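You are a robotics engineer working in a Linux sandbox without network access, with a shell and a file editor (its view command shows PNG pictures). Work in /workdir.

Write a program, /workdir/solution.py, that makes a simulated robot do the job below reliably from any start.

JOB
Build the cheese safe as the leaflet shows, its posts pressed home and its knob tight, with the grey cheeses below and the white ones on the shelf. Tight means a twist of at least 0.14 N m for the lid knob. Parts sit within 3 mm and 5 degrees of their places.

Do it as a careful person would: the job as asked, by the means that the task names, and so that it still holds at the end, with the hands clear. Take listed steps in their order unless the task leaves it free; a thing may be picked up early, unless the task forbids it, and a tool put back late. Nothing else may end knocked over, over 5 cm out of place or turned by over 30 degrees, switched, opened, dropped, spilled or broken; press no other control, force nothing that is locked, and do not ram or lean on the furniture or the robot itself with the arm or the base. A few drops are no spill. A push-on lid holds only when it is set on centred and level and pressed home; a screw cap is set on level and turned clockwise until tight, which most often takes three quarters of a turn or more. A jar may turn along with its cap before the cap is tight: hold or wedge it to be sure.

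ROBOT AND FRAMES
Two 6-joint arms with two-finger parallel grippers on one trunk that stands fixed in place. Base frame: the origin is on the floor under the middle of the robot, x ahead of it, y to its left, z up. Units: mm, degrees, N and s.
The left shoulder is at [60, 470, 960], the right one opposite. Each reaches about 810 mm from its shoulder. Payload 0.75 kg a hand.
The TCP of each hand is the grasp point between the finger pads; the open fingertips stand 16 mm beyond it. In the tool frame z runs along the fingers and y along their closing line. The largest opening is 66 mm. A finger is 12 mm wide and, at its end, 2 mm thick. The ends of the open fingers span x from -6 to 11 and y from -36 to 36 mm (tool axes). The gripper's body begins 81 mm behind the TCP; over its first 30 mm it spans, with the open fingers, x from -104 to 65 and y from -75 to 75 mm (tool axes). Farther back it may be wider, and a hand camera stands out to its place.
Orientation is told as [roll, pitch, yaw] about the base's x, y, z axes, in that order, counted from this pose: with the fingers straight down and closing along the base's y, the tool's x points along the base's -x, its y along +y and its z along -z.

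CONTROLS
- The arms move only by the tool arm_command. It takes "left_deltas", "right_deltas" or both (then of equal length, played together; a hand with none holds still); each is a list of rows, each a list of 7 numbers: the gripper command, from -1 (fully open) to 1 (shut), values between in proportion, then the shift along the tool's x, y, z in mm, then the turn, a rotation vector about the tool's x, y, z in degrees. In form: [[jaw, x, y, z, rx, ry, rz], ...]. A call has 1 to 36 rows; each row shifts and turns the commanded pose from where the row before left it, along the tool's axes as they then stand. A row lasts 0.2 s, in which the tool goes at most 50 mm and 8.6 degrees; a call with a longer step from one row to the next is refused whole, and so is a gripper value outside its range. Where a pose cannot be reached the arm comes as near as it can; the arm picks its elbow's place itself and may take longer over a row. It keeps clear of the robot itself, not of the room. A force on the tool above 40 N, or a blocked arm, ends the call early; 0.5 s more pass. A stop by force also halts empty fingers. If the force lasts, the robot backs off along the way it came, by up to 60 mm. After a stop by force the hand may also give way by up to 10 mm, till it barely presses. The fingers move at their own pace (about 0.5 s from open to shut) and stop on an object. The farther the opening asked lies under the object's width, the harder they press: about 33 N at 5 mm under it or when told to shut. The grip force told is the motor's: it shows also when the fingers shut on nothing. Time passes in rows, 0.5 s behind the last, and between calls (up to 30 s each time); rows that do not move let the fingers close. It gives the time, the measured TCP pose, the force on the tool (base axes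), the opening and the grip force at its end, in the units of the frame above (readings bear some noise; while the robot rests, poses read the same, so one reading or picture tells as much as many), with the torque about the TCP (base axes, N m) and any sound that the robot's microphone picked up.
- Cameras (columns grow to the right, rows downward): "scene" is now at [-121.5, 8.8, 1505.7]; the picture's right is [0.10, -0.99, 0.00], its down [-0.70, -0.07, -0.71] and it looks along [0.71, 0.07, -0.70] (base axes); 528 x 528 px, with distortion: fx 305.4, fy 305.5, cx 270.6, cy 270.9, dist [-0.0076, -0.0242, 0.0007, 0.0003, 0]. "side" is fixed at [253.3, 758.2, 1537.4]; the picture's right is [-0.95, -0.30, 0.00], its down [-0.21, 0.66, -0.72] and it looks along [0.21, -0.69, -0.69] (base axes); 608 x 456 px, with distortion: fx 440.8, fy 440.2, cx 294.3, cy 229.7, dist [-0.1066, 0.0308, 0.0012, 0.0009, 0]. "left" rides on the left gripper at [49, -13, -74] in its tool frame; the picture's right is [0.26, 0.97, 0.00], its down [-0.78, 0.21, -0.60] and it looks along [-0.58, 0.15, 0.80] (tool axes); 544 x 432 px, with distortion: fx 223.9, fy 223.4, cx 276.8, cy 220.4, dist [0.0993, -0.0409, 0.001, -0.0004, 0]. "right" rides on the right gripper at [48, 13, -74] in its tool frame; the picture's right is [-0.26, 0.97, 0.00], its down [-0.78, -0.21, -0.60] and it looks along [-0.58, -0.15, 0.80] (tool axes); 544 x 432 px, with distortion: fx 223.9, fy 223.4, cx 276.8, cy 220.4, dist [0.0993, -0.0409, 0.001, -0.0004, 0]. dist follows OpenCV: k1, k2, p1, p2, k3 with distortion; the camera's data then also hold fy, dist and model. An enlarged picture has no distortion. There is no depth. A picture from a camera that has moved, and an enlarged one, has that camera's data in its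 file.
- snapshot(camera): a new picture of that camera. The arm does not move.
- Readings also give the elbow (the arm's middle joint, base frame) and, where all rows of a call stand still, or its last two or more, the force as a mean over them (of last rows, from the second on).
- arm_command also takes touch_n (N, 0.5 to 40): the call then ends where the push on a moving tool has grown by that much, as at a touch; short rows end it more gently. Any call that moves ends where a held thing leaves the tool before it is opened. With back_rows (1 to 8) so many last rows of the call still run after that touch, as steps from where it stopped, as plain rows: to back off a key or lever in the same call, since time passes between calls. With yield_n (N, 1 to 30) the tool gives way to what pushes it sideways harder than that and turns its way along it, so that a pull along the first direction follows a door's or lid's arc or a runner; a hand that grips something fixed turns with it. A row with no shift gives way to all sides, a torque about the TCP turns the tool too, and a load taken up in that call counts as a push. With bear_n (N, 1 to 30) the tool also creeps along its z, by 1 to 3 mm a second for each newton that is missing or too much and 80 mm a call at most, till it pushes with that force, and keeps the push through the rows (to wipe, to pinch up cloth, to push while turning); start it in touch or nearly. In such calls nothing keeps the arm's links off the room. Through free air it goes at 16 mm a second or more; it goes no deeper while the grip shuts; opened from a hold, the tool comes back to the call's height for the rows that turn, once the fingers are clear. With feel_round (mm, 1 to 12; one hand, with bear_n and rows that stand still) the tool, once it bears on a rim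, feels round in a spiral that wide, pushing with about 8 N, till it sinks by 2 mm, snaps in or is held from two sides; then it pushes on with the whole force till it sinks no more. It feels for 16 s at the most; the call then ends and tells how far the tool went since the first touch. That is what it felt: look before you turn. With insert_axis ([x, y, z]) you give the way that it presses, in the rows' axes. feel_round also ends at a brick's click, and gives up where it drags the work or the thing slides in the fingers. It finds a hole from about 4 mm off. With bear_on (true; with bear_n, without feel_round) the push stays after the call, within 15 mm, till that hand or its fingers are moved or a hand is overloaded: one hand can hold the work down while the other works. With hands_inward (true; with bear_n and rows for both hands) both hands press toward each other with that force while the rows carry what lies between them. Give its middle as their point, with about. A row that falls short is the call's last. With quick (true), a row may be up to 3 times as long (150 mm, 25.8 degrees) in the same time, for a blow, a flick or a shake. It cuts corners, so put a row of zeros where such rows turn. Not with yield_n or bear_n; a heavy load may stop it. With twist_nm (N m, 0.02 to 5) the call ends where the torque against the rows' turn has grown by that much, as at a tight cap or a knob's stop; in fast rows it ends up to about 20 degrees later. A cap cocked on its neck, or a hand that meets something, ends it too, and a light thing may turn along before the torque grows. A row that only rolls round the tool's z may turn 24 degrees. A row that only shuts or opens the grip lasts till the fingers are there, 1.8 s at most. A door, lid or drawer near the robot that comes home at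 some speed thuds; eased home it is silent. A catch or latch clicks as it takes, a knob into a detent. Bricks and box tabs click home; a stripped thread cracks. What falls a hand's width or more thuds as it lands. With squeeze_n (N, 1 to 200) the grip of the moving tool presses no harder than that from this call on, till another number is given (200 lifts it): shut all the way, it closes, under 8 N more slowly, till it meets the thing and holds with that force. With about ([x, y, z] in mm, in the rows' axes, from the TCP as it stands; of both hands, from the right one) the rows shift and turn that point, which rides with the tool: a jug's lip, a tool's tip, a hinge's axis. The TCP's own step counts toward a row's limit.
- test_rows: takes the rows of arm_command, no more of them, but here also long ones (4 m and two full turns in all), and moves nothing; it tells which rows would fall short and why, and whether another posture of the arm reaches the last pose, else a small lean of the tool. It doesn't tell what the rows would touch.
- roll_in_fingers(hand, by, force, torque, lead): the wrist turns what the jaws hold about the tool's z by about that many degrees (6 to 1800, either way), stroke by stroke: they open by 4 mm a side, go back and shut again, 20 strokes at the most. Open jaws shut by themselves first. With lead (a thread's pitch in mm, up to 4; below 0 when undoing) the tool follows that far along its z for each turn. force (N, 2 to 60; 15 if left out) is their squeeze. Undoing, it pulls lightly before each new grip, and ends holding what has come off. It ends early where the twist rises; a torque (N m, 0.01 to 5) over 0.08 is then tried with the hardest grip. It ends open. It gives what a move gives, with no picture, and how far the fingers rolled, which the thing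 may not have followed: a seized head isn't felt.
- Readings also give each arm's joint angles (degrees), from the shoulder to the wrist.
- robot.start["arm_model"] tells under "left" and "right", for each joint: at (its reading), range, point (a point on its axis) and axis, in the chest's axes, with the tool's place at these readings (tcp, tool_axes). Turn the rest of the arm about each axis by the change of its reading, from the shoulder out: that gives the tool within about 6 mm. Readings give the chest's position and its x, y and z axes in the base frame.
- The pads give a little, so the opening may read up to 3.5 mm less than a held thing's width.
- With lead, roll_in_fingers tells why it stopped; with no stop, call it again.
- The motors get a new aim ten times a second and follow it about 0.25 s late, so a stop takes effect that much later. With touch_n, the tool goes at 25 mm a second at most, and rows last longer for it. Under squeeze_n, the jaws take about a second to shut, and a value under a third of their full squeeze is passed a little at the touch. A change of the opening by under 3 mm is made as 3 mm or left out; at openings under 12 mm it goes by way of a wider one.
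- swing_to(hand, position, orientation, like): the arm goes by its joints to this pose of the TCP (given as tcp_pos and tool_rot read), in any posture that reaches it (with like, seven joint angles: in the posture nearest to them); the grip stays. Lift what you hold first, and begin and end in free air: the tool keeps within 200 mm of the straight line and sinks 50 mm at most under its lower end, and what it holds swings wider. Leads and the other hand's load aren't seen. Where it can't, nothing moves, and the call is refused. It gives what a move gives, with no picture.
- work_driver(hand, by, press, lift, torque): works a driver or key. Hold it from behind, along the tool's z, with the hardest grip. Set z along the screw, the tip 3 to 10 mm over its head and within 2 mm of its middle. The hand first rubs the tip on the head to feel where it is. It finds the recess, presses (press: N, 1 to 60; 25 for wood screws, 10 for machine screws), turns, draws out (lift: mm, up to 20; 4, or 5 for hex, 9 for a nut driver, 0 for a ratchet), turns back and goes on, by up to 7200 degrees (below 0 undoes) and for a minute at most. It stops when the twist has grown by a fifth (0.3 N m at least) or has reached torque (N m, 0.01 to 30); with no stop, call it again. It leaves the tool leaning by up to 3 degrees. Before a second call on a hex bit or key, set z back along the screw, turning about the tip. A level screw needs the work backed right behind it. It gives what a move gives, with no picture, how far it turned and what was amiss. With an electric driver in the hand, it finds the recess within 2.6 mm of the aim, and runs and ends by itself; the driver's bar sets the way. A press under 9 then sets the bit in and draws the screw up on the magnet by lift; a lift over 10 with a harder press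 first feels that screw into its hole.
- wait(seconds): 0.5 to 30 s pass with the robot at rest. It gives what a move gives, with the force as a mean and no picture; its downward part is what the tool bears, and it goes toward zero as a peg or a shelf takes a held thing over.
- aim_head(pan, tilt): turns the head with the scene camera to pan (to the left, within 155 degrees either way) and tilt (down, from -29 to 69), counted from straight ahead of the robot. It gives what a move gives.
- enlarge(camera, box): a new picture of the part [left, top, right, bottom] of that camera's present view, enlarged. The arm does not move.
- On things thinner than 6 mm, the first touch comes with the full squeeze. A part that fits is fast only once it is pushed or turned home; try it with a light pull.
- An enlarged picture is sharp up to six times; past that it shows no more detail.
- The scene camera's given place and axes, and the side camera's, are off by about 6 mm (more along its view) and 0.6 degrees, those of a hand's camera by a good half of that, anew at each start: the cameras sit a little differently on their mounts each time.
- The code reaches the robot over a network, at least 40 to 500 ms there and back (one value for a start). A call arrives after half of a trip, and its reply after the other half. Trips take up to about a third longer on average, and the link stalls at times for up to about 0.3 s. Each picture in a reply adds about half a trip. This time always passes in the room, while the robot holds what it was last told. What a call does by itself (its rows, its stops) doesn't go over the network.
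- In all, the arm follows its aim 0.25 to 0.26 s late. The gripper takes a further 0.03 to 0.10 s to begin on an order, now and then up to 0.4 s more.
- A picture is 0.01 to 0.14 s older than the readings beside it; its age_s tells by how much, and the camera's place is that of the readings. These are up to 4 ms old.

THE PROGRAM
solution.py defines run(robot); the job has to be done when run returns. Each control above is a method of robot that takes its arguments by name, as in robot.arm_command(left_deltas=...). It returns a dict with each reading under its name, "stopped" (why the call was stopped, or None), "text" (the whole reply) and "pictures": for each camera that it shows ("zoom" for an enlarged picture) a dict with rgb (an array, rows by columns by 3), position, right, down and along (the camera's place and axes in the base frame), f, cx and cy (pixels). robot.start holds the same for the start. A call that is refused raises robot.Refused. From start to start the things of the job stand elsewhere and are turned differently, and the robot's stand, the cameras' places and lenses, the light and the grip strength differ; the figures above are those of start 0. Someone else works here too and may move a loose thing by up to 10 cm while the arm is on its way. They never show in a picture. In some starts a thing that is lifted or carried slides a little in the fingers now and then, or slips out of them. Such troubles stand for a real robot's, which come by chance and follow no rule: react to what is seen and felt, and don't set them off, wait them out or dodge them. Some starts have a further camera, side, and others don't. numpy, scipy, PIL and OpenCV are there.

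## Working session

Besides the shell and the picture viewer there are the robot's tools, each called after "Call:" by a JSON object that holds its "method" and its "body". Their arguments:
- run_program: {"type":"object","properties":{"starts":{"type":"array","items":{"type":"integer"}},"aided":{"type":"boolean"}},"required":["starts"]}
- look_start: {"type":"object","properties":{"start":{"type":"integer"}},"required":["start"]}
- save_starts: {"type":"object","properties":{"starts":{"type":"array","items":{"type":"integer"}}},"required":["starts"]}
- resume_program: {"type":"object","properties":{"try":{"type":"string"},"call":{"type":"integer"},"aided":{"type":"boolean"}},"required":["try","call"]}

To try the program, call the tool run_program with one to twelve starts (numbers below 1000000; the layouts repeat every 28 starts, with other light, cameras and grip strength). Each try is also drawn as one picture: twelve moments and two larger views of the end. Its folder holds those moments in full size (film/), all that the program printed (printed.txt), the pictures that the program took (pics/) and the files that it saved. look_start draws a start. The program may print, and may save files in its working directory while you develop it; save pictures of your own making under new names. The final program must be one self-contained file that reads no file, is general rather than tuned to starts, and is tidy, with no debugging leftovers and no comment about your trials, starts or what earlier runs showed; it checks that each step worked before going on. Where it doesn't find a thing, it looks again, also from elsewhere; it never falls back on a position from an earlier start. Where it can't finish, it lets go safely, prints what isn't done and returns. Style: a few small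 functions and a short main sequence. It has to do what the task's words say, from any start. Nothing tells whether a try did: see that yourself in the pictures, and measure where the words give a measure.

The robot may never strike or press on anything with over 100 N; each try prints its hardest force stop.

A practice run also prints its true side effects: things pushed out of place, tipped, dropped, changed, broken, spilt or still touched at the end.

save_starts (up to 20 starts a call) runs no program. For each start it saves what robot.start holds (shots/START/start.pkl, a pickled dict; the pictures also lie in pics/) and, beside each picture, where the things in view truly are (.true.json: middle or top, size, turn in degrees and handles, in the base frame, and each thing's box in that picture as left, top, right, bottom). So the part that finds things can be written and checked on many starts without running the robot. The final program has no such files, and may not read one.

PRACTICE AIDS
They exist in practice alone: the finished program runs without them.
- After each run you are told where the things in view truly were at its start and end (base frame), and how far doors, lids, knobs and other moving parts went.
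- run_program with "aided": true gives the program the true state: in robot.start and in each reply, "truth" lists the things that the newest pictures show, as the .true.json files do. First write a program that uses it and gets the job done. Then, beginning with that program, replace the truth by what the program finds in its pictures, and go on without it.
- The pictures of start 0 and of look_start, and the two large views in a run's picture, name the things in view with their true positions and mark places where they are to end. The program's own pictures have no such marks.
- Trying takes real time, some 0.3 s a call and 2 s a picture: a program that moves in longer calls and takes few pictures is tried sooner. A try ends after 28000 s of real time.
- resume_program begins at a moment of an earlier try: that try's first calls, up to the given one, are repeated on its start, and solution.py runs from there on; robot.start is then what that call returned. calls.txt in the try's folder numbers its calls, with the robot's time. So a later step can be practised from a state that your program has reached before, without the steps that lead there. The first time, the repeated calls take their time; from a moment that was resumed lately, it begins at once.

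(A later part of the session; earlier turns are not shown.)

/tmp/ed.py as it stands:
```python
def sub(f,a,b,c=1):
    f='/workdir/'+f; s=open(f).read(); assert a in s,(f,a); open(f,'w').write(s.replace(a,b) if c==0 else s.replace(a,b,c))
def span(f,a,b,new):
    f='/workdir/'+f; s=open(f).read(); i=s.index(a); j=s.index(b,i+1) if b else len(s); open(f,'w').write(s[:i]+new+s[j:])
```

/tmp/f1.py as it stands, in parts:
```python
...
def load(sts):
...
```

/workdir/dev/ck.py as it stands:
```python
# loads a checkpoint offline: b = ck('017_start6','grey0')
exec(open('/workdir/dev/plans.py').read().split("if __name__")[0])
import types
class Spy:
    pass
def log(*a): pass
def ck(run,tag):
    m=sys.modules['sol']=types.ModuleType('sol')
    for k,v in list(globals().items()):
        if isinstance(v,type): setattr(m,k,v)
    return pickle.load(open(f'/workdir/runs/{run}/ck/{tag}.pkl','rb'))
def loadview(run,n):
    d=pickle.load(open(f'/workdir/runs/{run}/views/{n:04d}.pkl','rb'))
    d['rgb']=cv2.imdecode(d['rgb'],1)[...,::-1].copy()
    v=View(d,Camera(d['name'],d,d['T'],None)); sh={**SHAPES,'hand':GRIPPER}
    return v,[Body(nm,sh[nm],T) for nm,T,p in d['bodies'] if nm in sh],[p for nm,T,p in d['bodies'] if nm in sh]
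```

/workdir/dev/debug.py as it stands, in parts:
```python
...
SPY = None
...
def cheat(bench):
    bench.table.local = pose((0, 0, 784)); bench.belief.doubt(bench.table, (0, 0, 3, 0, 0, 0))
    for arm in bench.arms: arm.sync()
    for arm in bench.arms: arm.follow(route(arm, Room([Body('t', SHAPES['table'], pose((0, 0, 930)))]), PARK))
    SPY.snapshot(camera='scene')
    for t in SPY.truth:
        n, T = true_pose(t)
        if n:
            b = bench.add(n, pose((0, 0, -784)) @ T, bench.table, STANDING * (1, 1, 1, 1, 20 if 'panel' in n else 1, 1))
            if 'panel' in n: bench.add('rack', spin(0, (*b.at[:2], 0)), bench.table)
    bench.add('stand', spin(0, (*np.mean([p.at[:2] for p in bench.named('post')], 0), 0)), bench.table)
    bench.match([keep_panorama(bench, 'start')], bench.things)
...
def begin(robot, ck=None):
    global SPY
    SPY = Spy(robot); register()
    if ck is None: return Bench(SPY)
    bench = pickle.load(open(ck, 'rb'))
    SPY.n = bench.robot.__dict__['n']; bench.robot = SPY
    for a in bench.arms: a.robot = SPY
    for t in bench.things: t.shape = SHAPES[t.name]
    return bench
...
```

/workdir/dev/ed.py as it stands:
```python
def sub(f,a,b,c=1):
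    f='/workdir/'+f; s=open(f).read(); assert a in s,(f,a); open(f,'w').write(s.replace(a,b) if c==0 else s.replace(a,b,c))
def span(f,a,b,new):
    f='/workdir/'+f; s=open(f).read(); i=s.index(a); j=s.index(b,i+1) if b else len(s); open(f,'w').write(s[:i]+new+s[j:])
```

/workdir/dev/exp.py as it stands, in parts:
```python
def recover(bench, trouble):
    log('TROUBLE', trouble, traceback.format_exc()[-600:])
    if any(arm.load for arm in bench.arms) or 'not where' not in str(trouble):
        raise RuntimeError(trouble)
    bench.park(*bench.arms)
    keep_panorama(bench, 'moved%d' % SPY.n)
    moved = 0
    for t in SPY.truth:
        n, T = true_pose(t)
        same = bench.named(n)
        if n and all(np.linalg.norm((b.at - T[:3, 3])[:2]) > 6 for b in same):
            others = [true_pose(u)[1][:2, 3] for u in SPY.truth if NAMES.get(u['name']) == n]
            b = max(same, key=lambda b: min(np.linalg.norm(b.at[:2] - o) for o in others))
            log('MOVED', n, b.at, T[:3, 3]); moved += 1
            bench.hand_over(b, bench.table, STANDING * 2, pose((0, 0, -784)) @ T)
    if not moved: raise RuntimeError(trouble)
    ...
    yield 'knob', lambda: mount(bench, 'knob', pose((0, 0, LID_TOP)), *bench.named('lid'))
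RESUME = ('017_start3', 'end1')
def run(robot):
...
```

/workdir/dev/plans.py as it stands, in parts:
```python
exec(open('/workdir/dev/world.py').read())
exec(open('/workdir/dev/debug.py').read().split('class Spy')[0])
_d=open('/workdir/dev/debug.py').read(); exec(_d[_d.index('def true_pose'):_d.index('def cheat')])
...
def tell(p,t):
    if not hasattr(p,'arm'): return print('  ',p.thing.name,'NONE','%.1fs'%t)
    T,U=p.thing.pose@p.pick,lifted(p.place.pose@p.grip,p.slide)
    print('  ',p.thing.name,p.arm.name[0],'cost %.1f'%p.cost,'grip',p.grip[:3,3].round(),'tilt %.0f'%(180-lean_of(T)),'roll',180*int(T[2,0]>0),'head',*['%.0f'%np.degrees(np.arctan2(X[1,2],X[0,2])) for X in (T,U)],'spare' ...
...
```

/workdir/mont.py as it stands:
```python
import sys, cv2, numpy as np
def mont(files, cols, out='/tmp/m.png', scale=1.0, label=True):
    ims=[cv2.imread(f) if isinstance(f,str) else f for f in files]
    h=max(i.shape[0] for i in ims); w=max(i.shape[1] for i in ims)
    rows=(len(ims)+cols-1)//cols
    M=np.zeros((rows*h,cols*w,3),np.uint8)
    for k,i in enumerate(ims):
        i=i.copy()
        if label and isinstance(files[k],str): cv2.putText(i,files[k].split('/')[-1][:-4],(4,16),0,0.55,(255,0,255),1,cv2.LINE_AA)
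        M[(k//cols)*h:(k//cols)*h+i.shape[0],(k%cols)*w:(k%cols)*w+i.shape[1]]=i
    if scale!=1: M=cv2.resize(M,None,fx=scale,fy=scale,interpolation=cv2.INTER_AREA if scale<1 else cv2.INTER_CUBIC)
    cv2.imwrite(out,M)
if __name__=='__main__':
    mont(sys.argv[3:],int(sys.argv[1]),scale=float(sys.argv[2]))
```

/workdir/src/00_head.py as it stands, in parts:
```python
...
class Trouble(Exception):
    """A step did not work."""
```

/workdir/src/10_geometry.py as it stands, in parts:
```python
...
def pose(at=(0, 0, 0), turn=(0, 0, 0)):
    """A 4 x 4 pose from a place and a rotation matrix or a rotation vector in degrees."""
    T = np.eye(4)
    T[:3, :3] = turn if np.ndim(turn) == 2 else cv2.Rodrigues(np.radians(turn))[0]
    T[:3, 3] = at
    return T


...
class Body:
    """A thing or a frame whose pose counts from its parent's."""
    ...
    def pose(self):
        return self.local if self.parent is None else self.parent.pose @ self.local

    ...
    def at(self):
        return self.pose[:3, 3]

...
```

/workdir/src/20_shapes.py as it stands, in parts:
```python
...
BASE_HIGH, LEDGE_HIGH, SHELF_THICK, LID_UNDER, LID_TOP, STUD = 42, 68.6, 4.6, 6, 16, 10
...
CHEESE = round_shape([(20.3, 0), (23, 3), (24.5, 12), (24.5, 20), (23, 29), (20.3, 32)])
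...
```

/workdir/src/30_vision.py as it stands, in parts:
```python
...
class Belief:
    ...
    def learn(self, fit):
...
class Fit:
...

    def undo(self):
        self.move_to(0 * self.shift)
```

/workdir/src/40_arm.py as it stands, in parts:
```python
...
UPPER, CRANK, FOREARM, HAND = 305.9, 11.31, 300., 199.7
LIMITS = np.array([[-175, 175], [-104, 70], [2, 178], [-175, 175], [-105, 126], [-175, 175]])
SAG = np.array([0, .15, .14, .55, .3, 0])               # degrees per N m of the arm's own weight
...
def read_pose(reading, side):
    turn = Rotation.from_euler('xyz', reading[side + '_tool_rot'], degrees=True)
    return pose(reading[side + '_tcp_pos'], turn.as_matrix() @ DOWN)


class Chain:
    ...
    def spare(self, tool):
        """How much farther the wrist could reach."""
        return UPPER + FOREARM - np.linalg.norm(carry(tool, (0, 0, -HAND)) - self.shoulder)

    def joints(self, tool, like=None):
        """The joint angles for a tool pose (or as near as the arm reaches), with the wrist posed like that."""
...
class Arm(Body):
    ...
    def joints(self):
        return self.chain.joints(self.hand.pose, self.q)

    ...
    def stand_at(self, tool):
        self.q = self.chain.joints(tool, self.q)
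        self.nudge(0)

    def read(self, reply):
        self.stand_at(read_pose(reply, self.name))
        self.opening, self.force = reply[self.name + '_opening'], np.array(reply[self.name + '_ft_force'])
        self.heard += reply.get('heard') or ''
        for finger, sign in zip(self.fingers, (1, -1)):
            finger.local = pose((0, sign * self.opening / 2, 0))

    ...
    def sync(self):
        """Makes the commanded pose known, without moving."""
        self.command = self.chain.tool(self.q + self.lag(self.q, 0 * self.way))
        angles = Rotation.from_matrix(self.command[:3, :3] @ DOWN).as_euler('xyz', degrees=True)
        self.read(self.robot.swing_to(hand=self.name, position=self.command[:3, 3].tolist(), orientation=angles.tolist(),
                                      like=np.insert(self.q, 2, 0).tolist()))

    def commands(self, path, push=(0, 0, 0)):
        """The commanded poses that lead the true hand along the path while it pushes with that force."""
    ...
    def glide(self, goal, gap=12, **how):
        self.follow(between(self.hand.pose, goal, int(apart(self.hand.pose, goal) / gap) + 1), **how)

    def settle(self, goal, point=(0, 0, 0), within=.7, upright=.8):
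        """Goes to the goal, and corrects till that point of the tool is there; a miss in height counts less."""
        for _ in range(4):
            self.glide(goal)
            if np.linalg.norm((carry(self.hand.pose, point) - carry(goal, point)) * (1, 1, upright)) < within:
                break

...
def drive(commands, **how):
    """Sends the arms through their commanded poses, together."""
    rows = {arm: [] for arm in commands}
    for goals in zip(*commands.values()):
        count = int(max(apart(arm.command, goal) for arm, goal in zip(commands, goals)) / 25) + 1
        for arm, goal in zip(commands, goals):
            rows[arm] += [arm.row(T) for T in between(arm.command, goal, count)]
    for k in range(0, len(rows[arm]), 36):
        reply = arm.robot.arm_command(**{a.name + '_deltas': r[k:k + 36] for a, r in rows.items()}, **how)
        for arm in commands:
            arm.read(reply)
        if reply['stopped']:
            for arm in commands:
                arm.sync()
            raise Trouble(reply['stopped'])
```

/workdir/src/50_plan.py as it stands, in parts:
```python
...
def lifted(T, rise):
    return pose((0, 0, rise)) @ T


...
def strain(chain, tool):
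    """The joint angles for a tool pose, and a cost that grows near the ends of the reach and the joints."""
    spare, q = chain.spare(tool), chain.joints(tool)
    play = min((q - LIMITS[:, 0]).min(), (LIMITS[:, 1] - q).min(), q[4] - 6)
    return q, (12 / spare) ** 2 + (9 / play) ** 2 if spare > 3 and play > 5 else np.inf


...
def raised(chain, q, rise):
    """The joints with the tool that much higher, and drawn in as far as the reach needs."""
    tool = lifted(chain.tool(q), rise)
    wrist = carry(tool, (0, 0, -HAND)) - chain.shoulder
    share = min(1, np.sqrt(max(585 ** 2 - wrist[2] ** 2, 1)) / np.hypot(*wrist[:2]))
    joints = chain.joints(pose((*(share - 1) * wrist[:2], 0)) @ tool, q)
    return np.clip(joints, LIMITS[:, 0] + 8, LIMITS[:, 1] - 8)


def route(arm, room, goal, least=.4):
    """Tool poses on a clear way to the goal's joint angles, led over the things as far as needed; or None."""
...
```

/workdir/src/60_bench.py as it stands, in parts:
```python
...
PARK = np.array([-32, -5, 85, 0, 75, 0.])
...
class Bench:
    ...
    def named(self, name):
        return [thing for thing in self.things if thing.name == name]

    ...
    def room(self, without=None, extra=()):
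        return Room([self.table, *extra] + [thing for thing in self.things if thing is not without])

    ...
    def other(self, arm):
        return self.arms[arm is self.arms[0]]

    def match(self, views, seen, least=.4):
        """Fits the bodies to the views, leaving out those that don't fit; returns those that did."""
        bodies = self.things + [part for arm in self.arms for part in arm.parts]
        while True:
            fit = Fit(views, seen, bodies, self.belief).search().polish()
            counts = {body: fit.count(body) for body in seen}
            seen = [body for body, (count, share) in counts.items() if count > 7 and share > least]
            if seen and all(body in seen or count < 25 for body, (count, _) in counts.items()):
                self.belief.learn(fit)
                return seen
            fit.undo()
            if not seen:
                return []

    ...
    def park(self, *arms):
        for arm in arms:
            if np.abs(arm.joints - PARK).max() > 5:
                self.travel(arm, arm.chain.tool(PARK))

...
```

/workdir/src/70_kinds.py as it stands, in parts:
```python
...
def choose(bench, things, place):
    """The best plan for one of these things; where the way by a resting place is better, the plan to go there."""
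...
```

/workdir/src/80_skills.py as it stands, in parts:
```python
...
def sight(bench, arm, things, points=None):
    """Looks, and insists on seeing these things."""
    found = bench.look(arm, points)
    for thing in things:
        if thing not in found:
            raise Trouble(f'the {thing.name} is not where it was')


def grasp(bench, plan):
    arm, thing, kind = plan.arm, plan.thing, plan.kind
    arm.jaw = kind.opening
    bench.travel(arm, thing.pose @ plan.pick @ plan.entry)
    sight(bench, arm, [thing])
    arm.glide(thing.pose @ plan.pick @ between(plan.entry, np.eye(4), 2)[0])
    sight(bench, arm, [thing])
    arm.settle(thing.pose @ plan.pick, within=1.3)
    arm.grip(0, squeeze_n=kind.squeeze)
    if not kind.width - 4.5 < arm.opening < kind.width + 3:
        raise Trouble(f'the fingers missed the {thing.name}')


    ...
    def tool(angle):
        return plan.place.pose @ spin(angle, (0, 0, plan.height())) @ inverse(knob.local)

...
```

```bash
cd /workdir; grep -E "STEP|PLAN|REL|LEFT|CHECK" runs/018_start3/log.txt | cut -c1-165;  awk '/STEP white1/,0' runs/018_start3/log.txt | head -14 | cut -c1-330; ls runs/018_start3/ov | tail -2;  python3 mont.py 3 0.5 $(ls runs/018_start3/ov/* | tail -2) runs/018_start3/film/11*
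```

```text
 511  923.4 STEP shelf
 511  923.4 PLAN shelf left final cost 1.1 grip [ 2.11  5.78 34.67] tilt 40 roll 180 head -110 -20 spare 141 77 slide 0
 547  999.2 REL None () [ 0.85 -0.92 63.72  0.05 -0.24 -0.18]
 551 1003.5 REL True (np.float64(54.400000000000006),) [-0.06 -0.57 53.24 -0.47  0.02 -0.56]
 555 1007.9 REL True (np.float64(41.400000000000006),) [-0.87  0.58 39.14 -0.18 -0.16 -0.52]
 559 1013.1 REL True (np.float64(11.400000000000006),) [ 0.81  0.37  9.9   0.47  0.29 -0.13]
 563 1018.0 REL True (np.float64(-1.0),) [ 0.25 -0.78 -0.62  0.19 -0.05  0.08]
 568 1024.7 LEFT shelf [ 0.45 -0.76 -0.22 -0.23 -0.36  0.22]
 568 1024.7 CHECKPOINT shelf call 568
 568 1024.7 STEP white0
 568 1024.7 PLAN white cheese left final cost 2.2 grip [-0.45 -0.26 23.21] tilt 52 roll 0 head 30 -79 spare 221 57 slide 0
 592 1090.5 REL None () [-0.14 -0.54  4.76  0.14 -0.09  0.07]
 596 1094.9 REL True (np.float64(-1.0),) [ 1.1   0.84  1.99  0.24  0.11 -0.07]
 601 1101.0 LEFT white cheese [ 1.37  0.68  0.02 -0.    0.    0.29]
 601 1101.0 CHECKPOINT white0 call 601
 601 1101.0 STEP white1
 601 1101.0 PLAN white cheese left final cost 9.9 grip [ 0.95 -1.13 25.47] tilt 12 roll 0 head -50 -68 spare 151 13 slide 0
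 612 1136.5 PLAN white cheese left final cost 2.5 grip [-0.67  3.79 20.79] tilt 20 roll 180 head -80 -69 spare 152 43 slide 0
    log('STEP', tag); step(); report(bench); save(bench, tag)
 601 1101.0 STEP white1
 601 1101.0 > choose
 601 1101.0 PLAN white cheese left final cost 9.9 grip [ 0.95 -1.13 25.47] tilt 12 roll 0 head -50 -68 spare 151 13 slide 0
 603 1120.3   move r 27 at [ 411.2 -689.3 1136. ] err [ 0.61 -0.17  0.89] [-0.01 -0.23  0.11] F [ 2.2 -1.1  0.7] op 66.1  
 603 1120.3 > grasp
 604 1124.0 TEXT arm_command None ["left hand out of reach, approached as far as the arm can: row 14 (row 14: the arm can't take that pose from this posture; short by 5.0 mm and 1.0 degrees)"] None
 605 1126.5   move l 28 at [621.8 125.3 978.3] err [ 112.59 -161.8    91.6 ] [-25.94 -40.01 -12.45] F [ 3.5 -2.5  3.2] op 63.2  
 606 1126.5   fit ['l221'] end p:53/0.77 end p:13/1.00 long :8/0.00 white:7/1.00 post:150/0.73 post:15/0.67 | hand(4.0,0.9) end p(0.6,0.4) | chi 38
 606 1126.5 TROUBLE the white cheese is not where it was Traceback (most recent call last):
  File "solution.py", line 1267, in mount
    take(bench, plan)
    ~~~~^^^^^^^^^^^^^
  File "solution.py", line 1131, in take
    grasp(bench, plan)
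0601.jpg
0606.jpg
```

View /tmp/m.png

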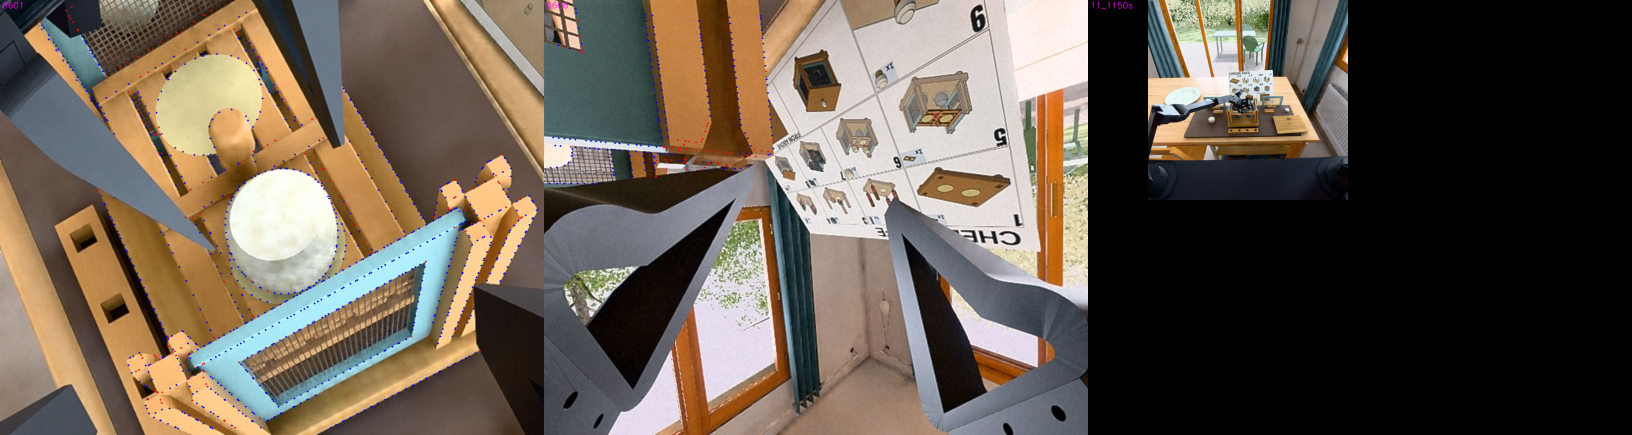

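```bash
cd /workdir; cat > /tmp/t.py <<'E'
exec(open('/workdir/dev/ck.py').read())
b=ck('018_start3','white0'); shelf,=b.named('shelf')
p=choose(b,[t for t in b.named('white cheese') if t.parent is b.table],Body('white cheese',CHEESE,pose((45*np.sign(shelf.local[1,0]),0,SHELF_THICK)),shelf)); tell(p,0)
a=p.arm; o=b.other(a); o.stand_at(o.chain.tool(PARK)); a.jaw=64
path=route(a,b.room(None,o.parts),a.chain.joints(p.thing.pose@p.pick@p.entry))
q=a.q; print(q,a.offsets)
for T in a.commands(path)[:22]:
    q=a.chain.joints(T,q); print(q.round(),round(a.chain.spare(T)))
E
python3 /tmp/t.py; grep -h "TEXT" runs/01[78]*/log.txt | grep -v "heard" | cut -c13-200 | sed 's/[0-9.]\+/N/g' | sort | uniq -c
```

```text
   white cheese l cost 9.9 grip [ 1. -1. 25.] tilt 12 roll 0 head -50 -68 spare 151 13 9 slide 0 0.0s
[  38.01   42.31   58.26 -133.94  -46.48  111.57] [-0.55 -0.54  0.32  2.22 -0.87  2.16]
[  38.   40.   58. -134.  -46.  112.] 50
[  37.   39.   59. -129.  -43.  107.] 52
[  37.   39.   60. -125.  -39.  102.] 55
[  36.   38.   62. -120.  -35.   97.] 57
[  35.   37.   63. -116.  -32.   92.] 60
[  35.   37.   64. -112.  -28.   88.] 63
[  34.   36.   65. -108.  -24.   83.] 66
[  33.   35.   66. -104.  -21.   79.] 68
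[  33.   35.   67. -101.  -17.   76.] 71
[ 32.  34.  69. -98. -13.  73.] 74
[ 32.  33.  70. -97. -10.  71.] 77
[  31.   33.   71. -100.   -6.   74.] 80
[  30.   32.   72. -117.   -3.   91.] 83
[  30.   32.   73. -179.   -2.  152.] 86
[ 29.  31.  74. -35.   6.   8.] 89
[ 28.  30.  75. -42.  10.  15.] 92
[ 28.  30.  76. -42.  13.  15.] 95
[ 27.  29.  78. -40.  17.  12.] 98
[ 26.  29.  79. -37.  21.   9.] 102
[ 26.  28.  80. -33.  25.   5.] 105
[ 25.  28.  81. -29.  28.   1.] 108
[ 25.  27.  82. -25.  32.  -3.] 112
      1 TEXT arm_command None ["left hand out of reach, approached as far as the arm can: row N (row N: the arm can't take that pose from this posture; short by N mm and N degrees)"] None
      1 TEXT arm_command None ['left hand out of reach, approached as far as the arm can: row N (row N: joint N at its end (N is at the shoulder); short by N mm and N degrees)'] None
      1 TEXT arm_command stopped in row N (left hand): the force on the tool passed its limit at N N (the readings are from after the stop); the commanded pose is now the measured one ['stops so 
      1 TEXT swing_to None ['stops so far: N, the hardest at N N'] None
```

```bash
cd /workdir; python3 - <<'E'
import pickle
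d=pickle.load(open('/workdir/shots/0/start.pkl','rb')); print([k for k in d]); print(d['left_joints'] if 'left_joints' in d else None)
E
python3 - <<'E'
import pickle,glob,numpy as np
for f in sorted(glob.glob('/workdir/runs/017*/moves.pkl')):
    M=pickle.load(open(f,'rb')); print(f[-20:],len(M),sum(m['q1'][4]<0 for m in M), [m['n'] for m in M if m['q1'][4]<0][:1])
E
```

```text
['stopped', 'text', 'clock', 'left_tcp_pos', 'left_tool_rot', 'left_ft_force', 'left_torque', 'left_opening', 'left_grasp_force', 'left_joint angles', 'left_elbow', 'right_tcp_pos', 'right_tool_rot', 'right_ft_force', 'right_torque', 'right_opening', 'right_grasp_force', 'right_joint angles', 'right_elbow', 'chest position', 'chest axes', 'head pan, tilt', 'pictures', 'arm_model']
None
017_start0/moves.pkl 146 1 [348]
017_start1/moves.pkl 151 0 []
017_start2/moves.pkl 260 0 []
17_start22/moves.pkl 155 0 []
017_start3/moves.pkl 275 0 []
017_start4/moves.pkl 281 0 []
017_start6/moves.pkl 144 0 []
017_start7/moves.pkl 134 0 []
```

```bash
cd /workdir; python3 - <<'E'
exec(open('/workdir/dev/ed.py').read())
sub('src/40_arm.py',"        self.stand_at(read_pose(reply, self.name))\n","        self.q = np.delete(reply[self.name + '_joint angles'], 2)\n        self.stand_at(read_pose(reply, self.name))\n")
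sub('src/40_arm.py','''        if reply['stopped']:
            for arm in commands:
                arm.sync()
            raise Trouble(reply['stopped'])''','''        if reply['stopped'] or 'out of reach' in reply['text']:
            for arm in commands:
                arm.sync()
            raise Trouble(reply['stopped'] or 'the arm fell short')''')
sub('src/50_plan.py','''    joints = chain.joints(pose((*(share - 1) * wrist[:2], 0)) @ tool, q)
    return np.clip(joints, LIMITS[:, 0] + 8, LIMITS[:, 1] - 8)''','''    return np.clip(chain.joints(pose((*(share - 1) * wrist[:2], 0)) @ tool), LIMITS[:, 0] + 8, LIMITS[:, 1] - 8)''')
sub('src/40_arm.py',"[-105, 126]","[4, 126]")
sub('src/50_plan.py',"min((q - LIMITS[:, 0]).min(), (LIMITS[:, 1] - q).min(), q[4] - 6)","min((q - LIMITS[:, 0]).min(), (LIMITS[:, 1] - q).min())")
sub('dev/exp.py',"RESUME = ('017_start3', 'end1')","RESUME = ('018_start3', 'white0')")
sub('dev/debug.py',"    for t in bench.things: t.shape","    for a in bench.arms: a.read(robot.start if 'left_joint angles' in robot.start else SPY.wait(seconds=.5))\n    for t in bench.things: t.shape")
E
sed -n 1,3p runs/018_start3/calls.txt; grep -n "^60[0-2] " runs/018_start3/calls.txt; ./mk.sh dev/debug.py dev/exp.py
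```

```text
1 0.9 s swing_to
2 2.0 s swing_to
3 10.1 s arm_command
600:600 1101.9 s enlarge
601:601 1102.3 s enlarge
602:602 1117.7 s arm_command
```

Call:
{"method": "resume_program", "body": {"try": "018_start3", "call": 601, "aided": true}}

```text
start 3: the program ran to its end; ended at 1416 s after 165 calls; force stops 0; side effects: safe lid is still touched; picture: runs/019_start3/film.png
truly, at the start (base frame, mm): cheese safe base middle [560.0, 30.0, 805.0], turned -90.0 degrees; end panel middle [596.0, 250.0, 848.0], turned -90.0 degrees; long panel middle [665.0, 280.0, 848.0], turned -90.0 degrees; end panel middle [596.0, -190.0, 848.0], turned -90.0 degrees; long panel middle [665.0, -220.0, 848.0], turned -90.0 degrees; slatted shelf middle [475.0, 395.0, 805.0], turned 0.0 degrees; grey goat cheese middle [510.0, 200.0, 800.0], turned -90.0 degrees; grey goat cheese middle [422.0, 302.0, 800.0], turned -94.0 degrees; white goat cheese middle [418.0, 236.0, 800.0], turned -176.0 degrees; white goat cheese middle [510.0, 285.0, 800.0], turned -90.0 degrees; cheese safe lid middle [461.0, -328.0, 797.0], turned -87.0 degrees; corner post middle [405.0, 120.0, 857.0], turned 180.0 degrees; corner post middle [405.0, 60.0, 857.0], turned 180.0 degrees; corner post middle [405.0, 0.0, 857.0], turned 180.0 degrees; corner post middle [405.0, -60.0, 857.0], turned 180.0 degrees; lid knob middle [605.0, -345.0, 802.0], turned 180.0 degrees
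truly, at the end (base frame, mm): cheese safe base middle [520.0, 31.0, 805.0], turned -90.0 degrees; end panel middle [520.0, 121.0, 890.0], turned 0.0 degrees; long panel middle [585.0, 31.0, 890.0], turned -90.0 degrees; end panel middle [521.0, -59.0, 890.0], turned -179.0 degrees; long panel middle [455.0, 30.0, 890.0], turned -89.0 degrees; slatted shelf middle [520.0, 31.0, 915.0], turned 90.0 degrees; grey goat cheese middle [521.0, 75.0, 842.0], turned 0.0 degrees; grey goat cheese middle [522.0, -14.0, 842.0], turned -123.0 degrees; white goat cheese middle [520.0, -15.0, 915.0], turned 75.0 degrees; white goat cheese middle [520.0, 76.0, 915.0], turned -112.0 degrees; cheese safe lid middle [459.0, -275.0, 797.0], turned -87.0 degrees; corner post middle [584.0, 127.0, 883.0], turned -90.0 degrees; corner post middle [454.0, 126.0, 883.0], turned -180.0 degrees; corner post middle [455.0, -64.0, 883.0], turned 89.0 degrees; corner post middle [585.0, -63.0, 883.0], turned 90.0 degrees; lid knob middle [605.0, -345.0, 802.0], turned 180.0 degrees
lid RuntimeError(Trouble('the fingers missed the lid'))
```

```bash
cd /workdir
grep -E "STEP|PLAN|REL|LEFT|CHECK|MOVED|TROUBLE" runs/019_start3/log.txt | cut -c1-165;  awk '/STEP lid/,0' runs/019_start3/log.txt | grep -E "move|fit" | cut -c1-200;  python3 mont.py 3 0.5 $(ls runs/019_start3/ov/* | tail -2) runs/019_start3/film/11*
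```

```text
 601 1102.3 STEP white1
 601 1102.3 PLAN white cheese left final cost 9.8 grip [ 1.13 -0.95 25.47] tilt 12 roll 0 head -40 -68 spare 154 13 slide 0
 622 1163.5 REL None () [ 0.5   0.33  4.98 -0.47 -1.53  0.2 ]
 626 1168.2 REL True (np.float64(-1.0),) [ 0.5   0.12  1.   -0.31 -1.15 -0.16]
 631 1174.9 LEFT white cheese [ 0.46  0.29  0.12  0.    0.   -0.19]
 631 1174.9 CHECKPOINT white1 call 631
 631 1174.9 STEP long0
 631 1174.9 PLAN long panel left final cost 11.1 grip [  0.    82.6  118.58] tilt 70 roll 180 head -82 -90 spare 21 53 slide 30
 663 1245.7 REL None () [  0.46  -0.57 135.15  -0.18  -0.19  -0.22]
 671 1257.4 REL True (np.int64(123),) [ -0.12   1.12 117.66   0.55   0.45  -0.1 ]
 676 1263.3 REL True (np.int64(110),) [  0.41   0.05 107.58   0.47   0.83   0.07]
 681 1269.8 REL True (np.int64(80),) [ 0.54 -0.06 77.71  0.25  0.4   0.04]
 686 1276.7 REL True (np.int64(40),) [ 0.64  1.42 37.86  0.8   0.08 -0.07]
 691 1282.5 REL True (np.float64(28.999999999999986),) [-0.07 -0.2  23.8   0.14  0.18 -0.03]
 696 1289.2 LEFT long panel [-0.17 -0.34 -0.41 -0.02  0.24 -0.17]
 696 1289.2 CHECKPOINT long0 call 696
 696 1289.2 STEP long1
 696 1289.2 PLAN long panel right final cost 8.7 grip [ -0.   -57.56 119.9 ] tilt 60 roll 180 head 82 90 spare 23 119 slide 20
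 726 1351.8 REL None () [  0.62  -0.88 133.9    0.07  -0.31   0.19]
 730 1356.9 REL True (np.int64(123),) [  0.23   0.42 123.28  -0.06   0.15   0.08]
 735 1363.1 REL True (np.int64(110),) [  0.32   0.12 110.1   -0.09   0.32  -0.19]
 740 1369.5 REL True (np.int64(80),) [ 0.43 -0.16 80.16 -0.05  0.26 -0.21]
 745 1376.2 REL True (np.int64(40),) [ 0.79 -0.31 39.84 -0.34  0.09  0.05]
 750 1382.7 REL True (np.float64(19.0),) [ 0.37 -0.5  18.31 -0.45 -0.01  0.3 ]
 755 1389.2 LEFT long panel [ 0.23 -0.7   0.04 -0.1   0.05  0.03]
 755 1389.2 CHECKPOINT long1 call 755
 755 1389.2 STEP lid
 755 1389.2 PLAN lid right final cost 2.2 grip [-3.35 -9.21 29.83] tilt 44 roll 180 head 72 70 spare 250 35 slide 0
 766 1416.0 TROUBLE the fingers missed the lid Traceback (most recent call last):
    log('STEP', tag); step(); report(bench); save(bench, tag)
 757 1402.1   move l 19 at [ 411.8  689.6 1131.6] err [ 1.21  0.51 -3.59] [-0.16  0.45  0.33] F [-2.2 -0.8 -2.2] op 65.8  
 758 1406.2   move r 15 at [ 455.6 -352.5  886.7] err [1.44 0.02 0.69] [-0.02 -0.4   0.05] F [ 2.  -0.5 -1.2] op 26.4  
 759 1406.2   fit ['r221'] lid:135/0.95 knob:43/0.98 | hand(2.6,0.9) | chi 7
 760 1408.6   move r 4 at [ 457.2 -345.   850.5] err [ 0.9   0.8  -0.64] [ 0.01 -0.08 -0.04] F [ 0.3 -0.5  0.7] op 26.4  
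 761 1408.6   fit ['r221'] lid:139/0.50 knob:28/0.96 |  | chi 2
 762 1410.7   move r 3 at [ 461.1 -339.3  817.6] err [ 2.69 -0.12  1.08] [ 0.14  0.03 -0.21] F [-1.9 -0.7  2.3] op 26.4  
 763 1412.0   move r 1 at [ 460.  -338.4  817.5] err [1.55 0.77 0.95] [ 0.54 -0.37 -0.27] F [ 3.3  0.9 -0.3] op 26.4  
 764 1413.4   move r 1 at [ 459.5 -339.   817.8] err [1.07 0.2  1.21] [ 0.01 -0.08 -0.44] F [1.6 0.7 0.3] op 26.4  
 765 1414.6   move r 1 at [ 459.7 -338.9  817.8] err [1.29 0.27 1.23] [ 0.46 -0.26  0.4 ] F [-2.5 -0.1  2.1] op 26.4  
```

View /tmp/m.png

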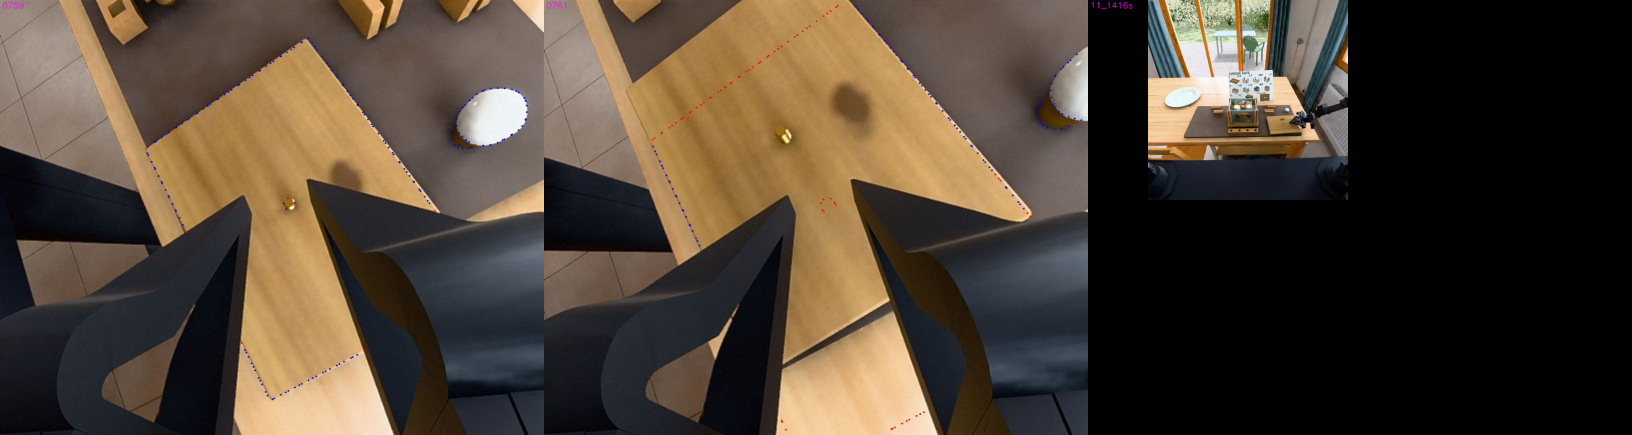

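```bash
cd /workdir; python3 - <<'E'
exec(open('/workdir/dev/ed.py').read())
sub('src/30_vision.py','''    def undo(self):''','''    def shows(self, body, least):
        """Whether that share of the body's lines is met, and some of those along each of its axes."""
        count, share = self.count(body)
        if count < 8 or share < least:
            return False
        hits, axes = np.hstack([(h, np.abs(m.ways).argmax(1)) for m, h in self.met.items() if m.body is body])
        return all(hits[axes == k].mean() > .15 for k in range(3) if (axes == k).sum() > max(20, count / 8))

    def undo(self):''')
span('src/60_bench.py',"            counts = {body","            fit.undo()",'''            tried, seen = seen, [body for body in seen if fit.shows(body, least)]
            if seen and all(body in seen or fit.count(body)[0] < 25 for body in tried):
                self.belief.learn(fit)
                return seen
''')
sub('src/80_skills.py',"    arm.settle(thing.pose @ plan.pick, within=1.3)\n","    arm.settle(thing.pose @ plan.pick, within=1.3)\n    sight(bench, arm, [thing])\n")
sub('dev/exp.py',"RESUME = ('018_start3', 'white0')","RESUME = ('019_start3', 'long1')")
sub('dev/exp.py',"    bench.park(*bench.arms)\n    keep","    for arm in bench.arms:\n        if arm.hand.at[2] < 900: arm.glide(lifted(arm.hand.pose, 50))\n    bench.park(*bench.arms)\n    keep")
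sub('dev/exp.py',"        if n and all(","        if n and n != 'end panel' and all(")
E
./mk.sh dev/debug.py dev/exp.py
```

```text
(no output)
```

Call:
{"method": "resume_program", "body": {"try": "019_start3", "call": 755, "aided": true}}

```text
start 3: the program ran to its end; ended at 1788 s after 243 calls; force stops 0; side effects: none; picture: runs/020_start3/film.png
truly, at the start (base frame, mm): cheese safe base middle [560.0, 30.0, 805.0], turned -90.0 degrees; end panel middle [596.0, 250.0, 848.0], turned -90.0 degrees; long panel middle [665.0, 280.0, 848.0], turned -90.0 degrees; end panel middle [596.0, -190.0, 848.0], turned -90.0 degrees; long panel middle [665.0, -220.0, 848.0], turned -90.0 degrees; slatted shelf middle [475.0, 395.0, 805.0], turned 0.0 degrees; grey goat cheese middle [510.0, 200.0, 800.0], turned -90.0 degrees; grey goat cheese middle [422.0, 302.0, 800.0], turned -94.0 degrees; white goat cheese middle [418.0, 236.0, 800.0], turned -176.0 degrees; white goat cheese middle [510.0, 285.0, 800.0], turned -90.0 degrees; cheese safe lid middle [461.0, -328.0, 797.0], turned -87.0 degrees; corner post middle [405.0, 120.0, 857.0], turned 180.0 degrees; corner post middle [405.0, 60.0, 857.0], turned 180.0 degrees; corner post middle [405.0, 0.0, 857.0], turned 180.0 degrees; corner post middle [405.0, -60.0, 857.0], turned 180.0 degrees; lid knob middle [605.0, -345.0, 802.0], turned 180.0 degrees
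truly, at the end (base frame, mm): cheese safe base middle [520.0, 31.0, 805.0], turned -90.0 degrees; end panel middle [520.0, 121.0, 890.0], turned 0.0 degrees; long panel middle [585.0, 31.0, 890.0], turned -90.0 degrees; end panel middle [521.0, -60.0, 890.0], turned -180.0 degrees; long panel middle [455.0, 30.0, 890.0], turned -89.0 degrees; slatted shelf middle [520.0, 31.0, 915.0], turned 90.0 degrees; grey goat cheese middle [521.0, 74.0, 842.0], turned 0.0 degrees; grey goat cheese middle [522.0, -14.0, 842.0], turned -123.0 degrees; white goat cheese middle [520.0, -15.0, 915.0], turned 75.0 degrees; white goat cheese middle [520.0, 76.0, 915.0], turned -112.0 degrees; cheese safe lid middle [518.0, 29.0, 961.0], turned -90.0 degrees; corner post middle [584.0, 126.0, 883.0], turned -90.0 degrees; corner post middle [454.0, 125.0, 883.0], turned -180.0 degrees; corner post middle [455.0, -65.0, 883.0], turned 89.0 degrees; corner post middle [585.0, -64.0, 883.0], turned 90.0 degrees; lid knob middle [518.0, 29.0, 986.0], turned 65.0 degrees
```

```bash
cd /workdir; grep -E "STEP|PLAN|REL|TRUE|LEFT|CHECK|MOVED|TROUBLE|TEXT|ENDS|KNOB|IN |TRUTH" runs/020_start3/log.txt | cut -c1-185; grep -E "TURN|BACK" runs/020_start3/log.txt | cut -c1-130 | head -50
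```

```text
 755 1390.4 STEP lid
 755 1390.4 PLAN lid right final cost 2.2 grip [-3.35 -9.21 29.83] tilt 44 roll 180 head 72 70 spare 250 35 slide 0
 761 1407.6 TROUBLE the lid is not where it was Traceback (most recent call last):
 767 1416.9 MOVED lid [ 461.37 -329.79  786.73] [ 458. -275.  784.]
 767 1416.9 PLAN lid right final cost 2.3 grip [-3.35 -9.21 29.83] tilt 44 roll 180 head 73 70 spare 247 35 slide 0
 813 1491.5 REL None () [-0.26 -0.13 10.26 -0.15 -0.03  0.13]
 813 1491.5    TRUE in base [  0.   0. 145.] tilt 1 yaw 1.0 | believed [ -0.3  -0.1 150.3] | base [520.0, 31.0, 805.0] -90.0 [520.4  30.7 828.3]
 817 1493.3 REL True (np.float64(-1.0),) [-0.06 -0.21 -0.75  0.01  0.84  0.19]
 817 1493.3    TRUE in base [ -1.   0. 135.] tilt 0 yaw 1.0 | believed [  0.2  -0.2 139.3] | base [520.0, 31.0, 805.0] -90.0 [520.4  30.9 828.2]
 822 1500.3 LEFT lid [ 0.1  -0.04 -0.85 -0.03  0.8   0.19]
 822 1500.3 TRUTH [('base', 520.0, 31.0, 805.0, 0, -90.0), ('lid', 519.0, 32.0, 961.0, 0, -89.0)]
 822 1500.3 CHECKPOINT lid call 822
 822 1500.3 STEP knob
 822 1500.3 PLAN knob right final cost 1.4 grip [-4.28  2.47 25.79] tilt 44 roll 180 head -30 31 spare 141 31 slide 0
 870 1594.8 REL None () [ 0.01 -0.01 17.46 -0.01 -0.36  0.07]
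 870 1594.8    TRUE in base [  0.  -1. 176.] tilt 2 yaw -30.0 | believed [  0.6  -0.3 174.8] | base [520.0, 31.0, 805.0] -90.0 [520.5  31.1 827.9]
 874 1596.7 REL True (4,) [-0.87 -0.09  3.49  0.27  0.34  0.05]
 874 1596.7    TRUE in base [ -1.   0. 162.] tilt 2 yaw -30.0 | believed [  0.2  -1.  160.8] | base [520.0, 31.0, 805.0] -90.0 [520.5  31.  827.9]
 874 1596.7 IN True 3.496790634036074
 874 1596.7 ENDS [-15, 5]
 883 1609.0 TRUTH [('base', 520.0, 31.0, 805.0, 0, -90.0), ('lid', 519.0, 30.0, 961.0, 0, -89.0), ('knob', 519.0, 30.0, 987.0, 0, -135.0)]
 883 1609.0 KNOB h 2.43
 897 1628.6 TRUTH [('base', 520.0, 31.0, 805.0, 0, -90.0), ('lid', 520.0, 30.0, 961.0, 0, -89.0), ('knob', 520.0, 30.0, 987.0, 0, -155.0)]
 897 1628.6 KNOB h 2.81
 910 1647.0 TRUTH [('base', 520.0, 31.0, 805.0, 0, -90.0), ('lid', 520.0, 29.0, 961.0, 0, -89.0), ('knob', 520.0, 29.0, 987.0, 0, -174.0)]
 910 1647.0 KNOB h 2.69
 922 1663.5 TRUTH [('base', 520.0, 31.0, 805.0, 0, -90.0), ('lid', 520.0, 29.0, 961.0, 0, -89.0), ('knob', 520.0, 29.0, 987.0, 0, 166.0)]
 922 1663.5 KNOB h 2.26
 934 1680.3 TRUTH [('base', 520.0, 31.0, 805.0, 0, -90.0), ('lid', 520.0, 29.0, 961.0, 0, -90.0), ('knob', 520.0, 29.0, 987.0, 0, 147.0)]
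 934 1680.3 KNOB h 2.54
 945 1695.2 TRUTH [('base', 520.0, 31.0, 805.0, 0, -90.0), ('lid', 520.0, 29.0, 961.0, 0, -90.0), ('knob', 520.0, 29.0, 987.0, 0, 126.0)]
 945 1695.2 KNOB h 1.93
 956 1711.7 TRUTH [('base', 520.0, 31.0, 805.0, 0, -90.0), ('lid', 520.0, 29.0, 961.0, 0, -89.0), ('knob', 520.0, 29.0, 986.0, 0, 106.0)]
 956 1711.7 KNOB h 2.28
 968 1727.8 TRUTH [('base', 520.0, 31.0, 805.0, 0, -90.0), ('lid', 519.0, 29.0, 961.0, 0, -89.0), ('knob', 519.0, 29.0, 986.0, 0, 86.0)]
 968 1727.8 KNOB h 1.84
 979 1743.5 TRUTH [('base', 520.0, 31.0, 805.0, 0, -90.0), ('lid', 519.0, 29.0, 961.0, 0, -90.0), ('knob', 519.0, 29.0, 986.0, 0, 65.0)]
 979 1743.5 KNOB h 2.36
 989 1756.8 LEFT knob [-0.78 -0.01  2.41  0.33 -0.16  0.  ]
 989 1756.8 TRUTH [('base', 520.0, 31.0, 805.0, 0, -90.0), ('knob', 518.0, 29.0, 986.0, 0, 65.0)]
 989 1756.8 CHECKPOINT knob call 989
 875 1601.3 TURN 0 -5.0 h 2.6 T [0.02, 0.06, 0.1] [-0.51  1.19  2.55  0.04  0.03 -4.84]
 876 1602.5 TURN 0 -10.0 h 2.3 T [-0.02, -0.09, 0.04] [ -0.32   0.93   2.29   0.26   0.1  -10.02]
 877 1603.8 TURN 0 -15.0 h 2.4 T [0.02, 0.06, 0.06] [ -0.24   0.85   2.38   0.08  -0.25 -14.86]
 879 1607.7 BACK -5 T [-0.04, 0.05, -0.05]
 880 1609.0 BACK 5 T [-0.04, 0.03, -0.06]
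 889 1620.6 TURN 1 0.0 h 3.7 T [0.19, 0.06, 0.0] [-0.35  0.74  3.71  0.17  0.12 -0.29]
 890 1622.1 TURN 1 -7.5 h 3.6 T [-0.01, 0.05, 0.06] [-0.52  0.75  3.55  0.19 -0.18 -7.57]
 891 1623.5 TURN 1 -15.0 h 3.7 T [0.2, -0.02, 0.04] [ -0.6    0.55   3.67   0.3   -0.02 -15.2 ]
 893 1627.4 BACK -5 T [-0.01, 0.0, 0.0]
 894 1628.6 BACK 5 T [-0.02, 0.02, 0.01]
 902 1638.9 TURN 2 0.0 h 2.4 T [-0.06, -0.08, 0.05] [-0.38  0.81  2.43 -0.12  0.06  0.36]
 903 1640.3 TURN 2 -7.5 h 2.6 T [-0.06, -0.1, 0.03] [-0.45  0.61  2.58  0.01  0.05 -7.33]
 904 1641.9 TURN 2 -15.0 h 2.5 T [0.0, 0.03, 0.06] [ -0.08   0.56   2.45   0.    -0.18 -14.66]
 906 1645.8 BACK -5 T [0.04, 0.01, -0.03]
 907 1647.0 BACK 5 T [0.0, 0.04, -0.05]
 914 1656.2 TURN 3 0.0 h 4.2 T [0.05, -0.05, 0.09] [ 0.41  0.57  4.2  -0.04 -0.01  0.01]
 915 1657.8 TURN 3 -7.5 h 4.1 T [-0.01, -0.05, 0.07] [ 0.21  0.28  4.14  0.09 -0.14 -7.49]
 916 1659.3 TURN 3 -15.0 h 4.5 T [0.09, -0.02, 0.07] [  0.25   0.04   4.48   0.08  -0.24 -14.72]
 918 1662.3 BACK -5 T [-0.04, 0.0, -0.02]
 919 1663.5 BACK 5 T [0.0, 0.01, -0.04]
 926 1672.2 TURN 4 0.0 h 2.2 T [0.03, -0.07, 0.07] [ 0.49  1.23  2.15  0.08 -0.06  0.35]
 927 1673.7 TURN 4 -7.5 h 2.2 T [0.16, -0.02, 0.05] [ 0.21  0.84  2.18  0.27  0.1  -7.53]
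 928 1675.1 TURN 4 -15.0 h 2.0 T [0.13, 0.0, 0.1] [  0.49   0.75   1.96   0.28  -0.15 -15.07]
 930 1679.0 BACK -5 T [-0.02, 0.04, -0.02]
 931 1680.3 BACK 5 T [-0.02, 0.0, -0.02]
 937 1687.9 TURN 5 0.0 h 2.3 T [0.1, 0.01, 0.08] [ 0.81  0.86  2.31  0.14 -0.12  0.02]
 938 1689.5 TURN 5 -7.5 h 2.0 T [0.16, 0.02, 0.03] [ 0.76  0.71  2.    0.1  -0.28 -7.71]
 939 1690.9 TURN 5 -15.0 h 2.1 T [0.08, -0.02, 0.1] [  0.67   0.03   2.1    0.27  -0.26 -14.99]
 941 1694.0 BACK -5 T [-0.04, -0.02, -0.03]
 942 1695.2 BACK 5 T [-0.02, 0.01, -0.04]
 948 1703.2 TURN 6 0.0 h 0.9 T [0.01, 0.07, 0.06] [ 0.15  1.69  0.9   0.11  0.22 -0.17]
 949 1704.8 TURN 6 -7.5 h 1.1 T [-0.01, 0.06, 0.05] [ 0.54  1.15  1.07  0.16 -0.08 -7.66]
 950 1706.3 TURN 6 -15.0 h 0.9 T [0.17, 0.05, 0.08] [  0.39   0.82   0.89  -0.01  -0.32 -15.34]
 952 1710.2 BACK -5 T [-0.02, 0.01, 0.0]
 953 1711.7 BACK 5 T [0.03, -0.03, -0.04]
 960 1720.7 TURN 7 0.0 h 3.4 T [0.08, -0.09, 0.05] [ 0.63  1.09  3.4   0.01 -0.13 -0.04]
 961 1722.1 TURN 7 -7.5 h 3.4 T [0.08, -0.02, 0.08] [ 0.48  0.8   3.42  0.14 -0.14 -7.53]
 962 1723.6 TURN 7 -15.0 h 3.5 T [0.14, 0.06, 0.07] [  0.3    0.41   3.53   0.03  -0.42 -15.14]
 964 1726.6 BACK -5 T [-0.02, 0.0, -0.04]
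 965 1727.8 BACK 5 T [0.0, 0.0, -0.05]
 971 1735.5 TURN 8 0.0 h 2.7 T [0.02, 0.05, 0.05] [ 0.33  1.28  2.66  0.19 -0.11  0.24]
 972 1736.9 TURN 8 -7.5 h 2.7 T [0.11, -0.03, 0.07] [ 0.03  0.97  2.72  0.26 -0.11 -7.52]
 973 1738.4 TURN 8 -15.0 h 2.6 T [0.19, -0.02, 0.07] [ -0.03   0.79   2.54   0.45  -0.12 -15.09]
 975 1742.3 BACK -5 T [0.0, 0.02, -0.04]
 976 1743.5 BACK 5 T [-0.04, 0.03, -0.06]
```

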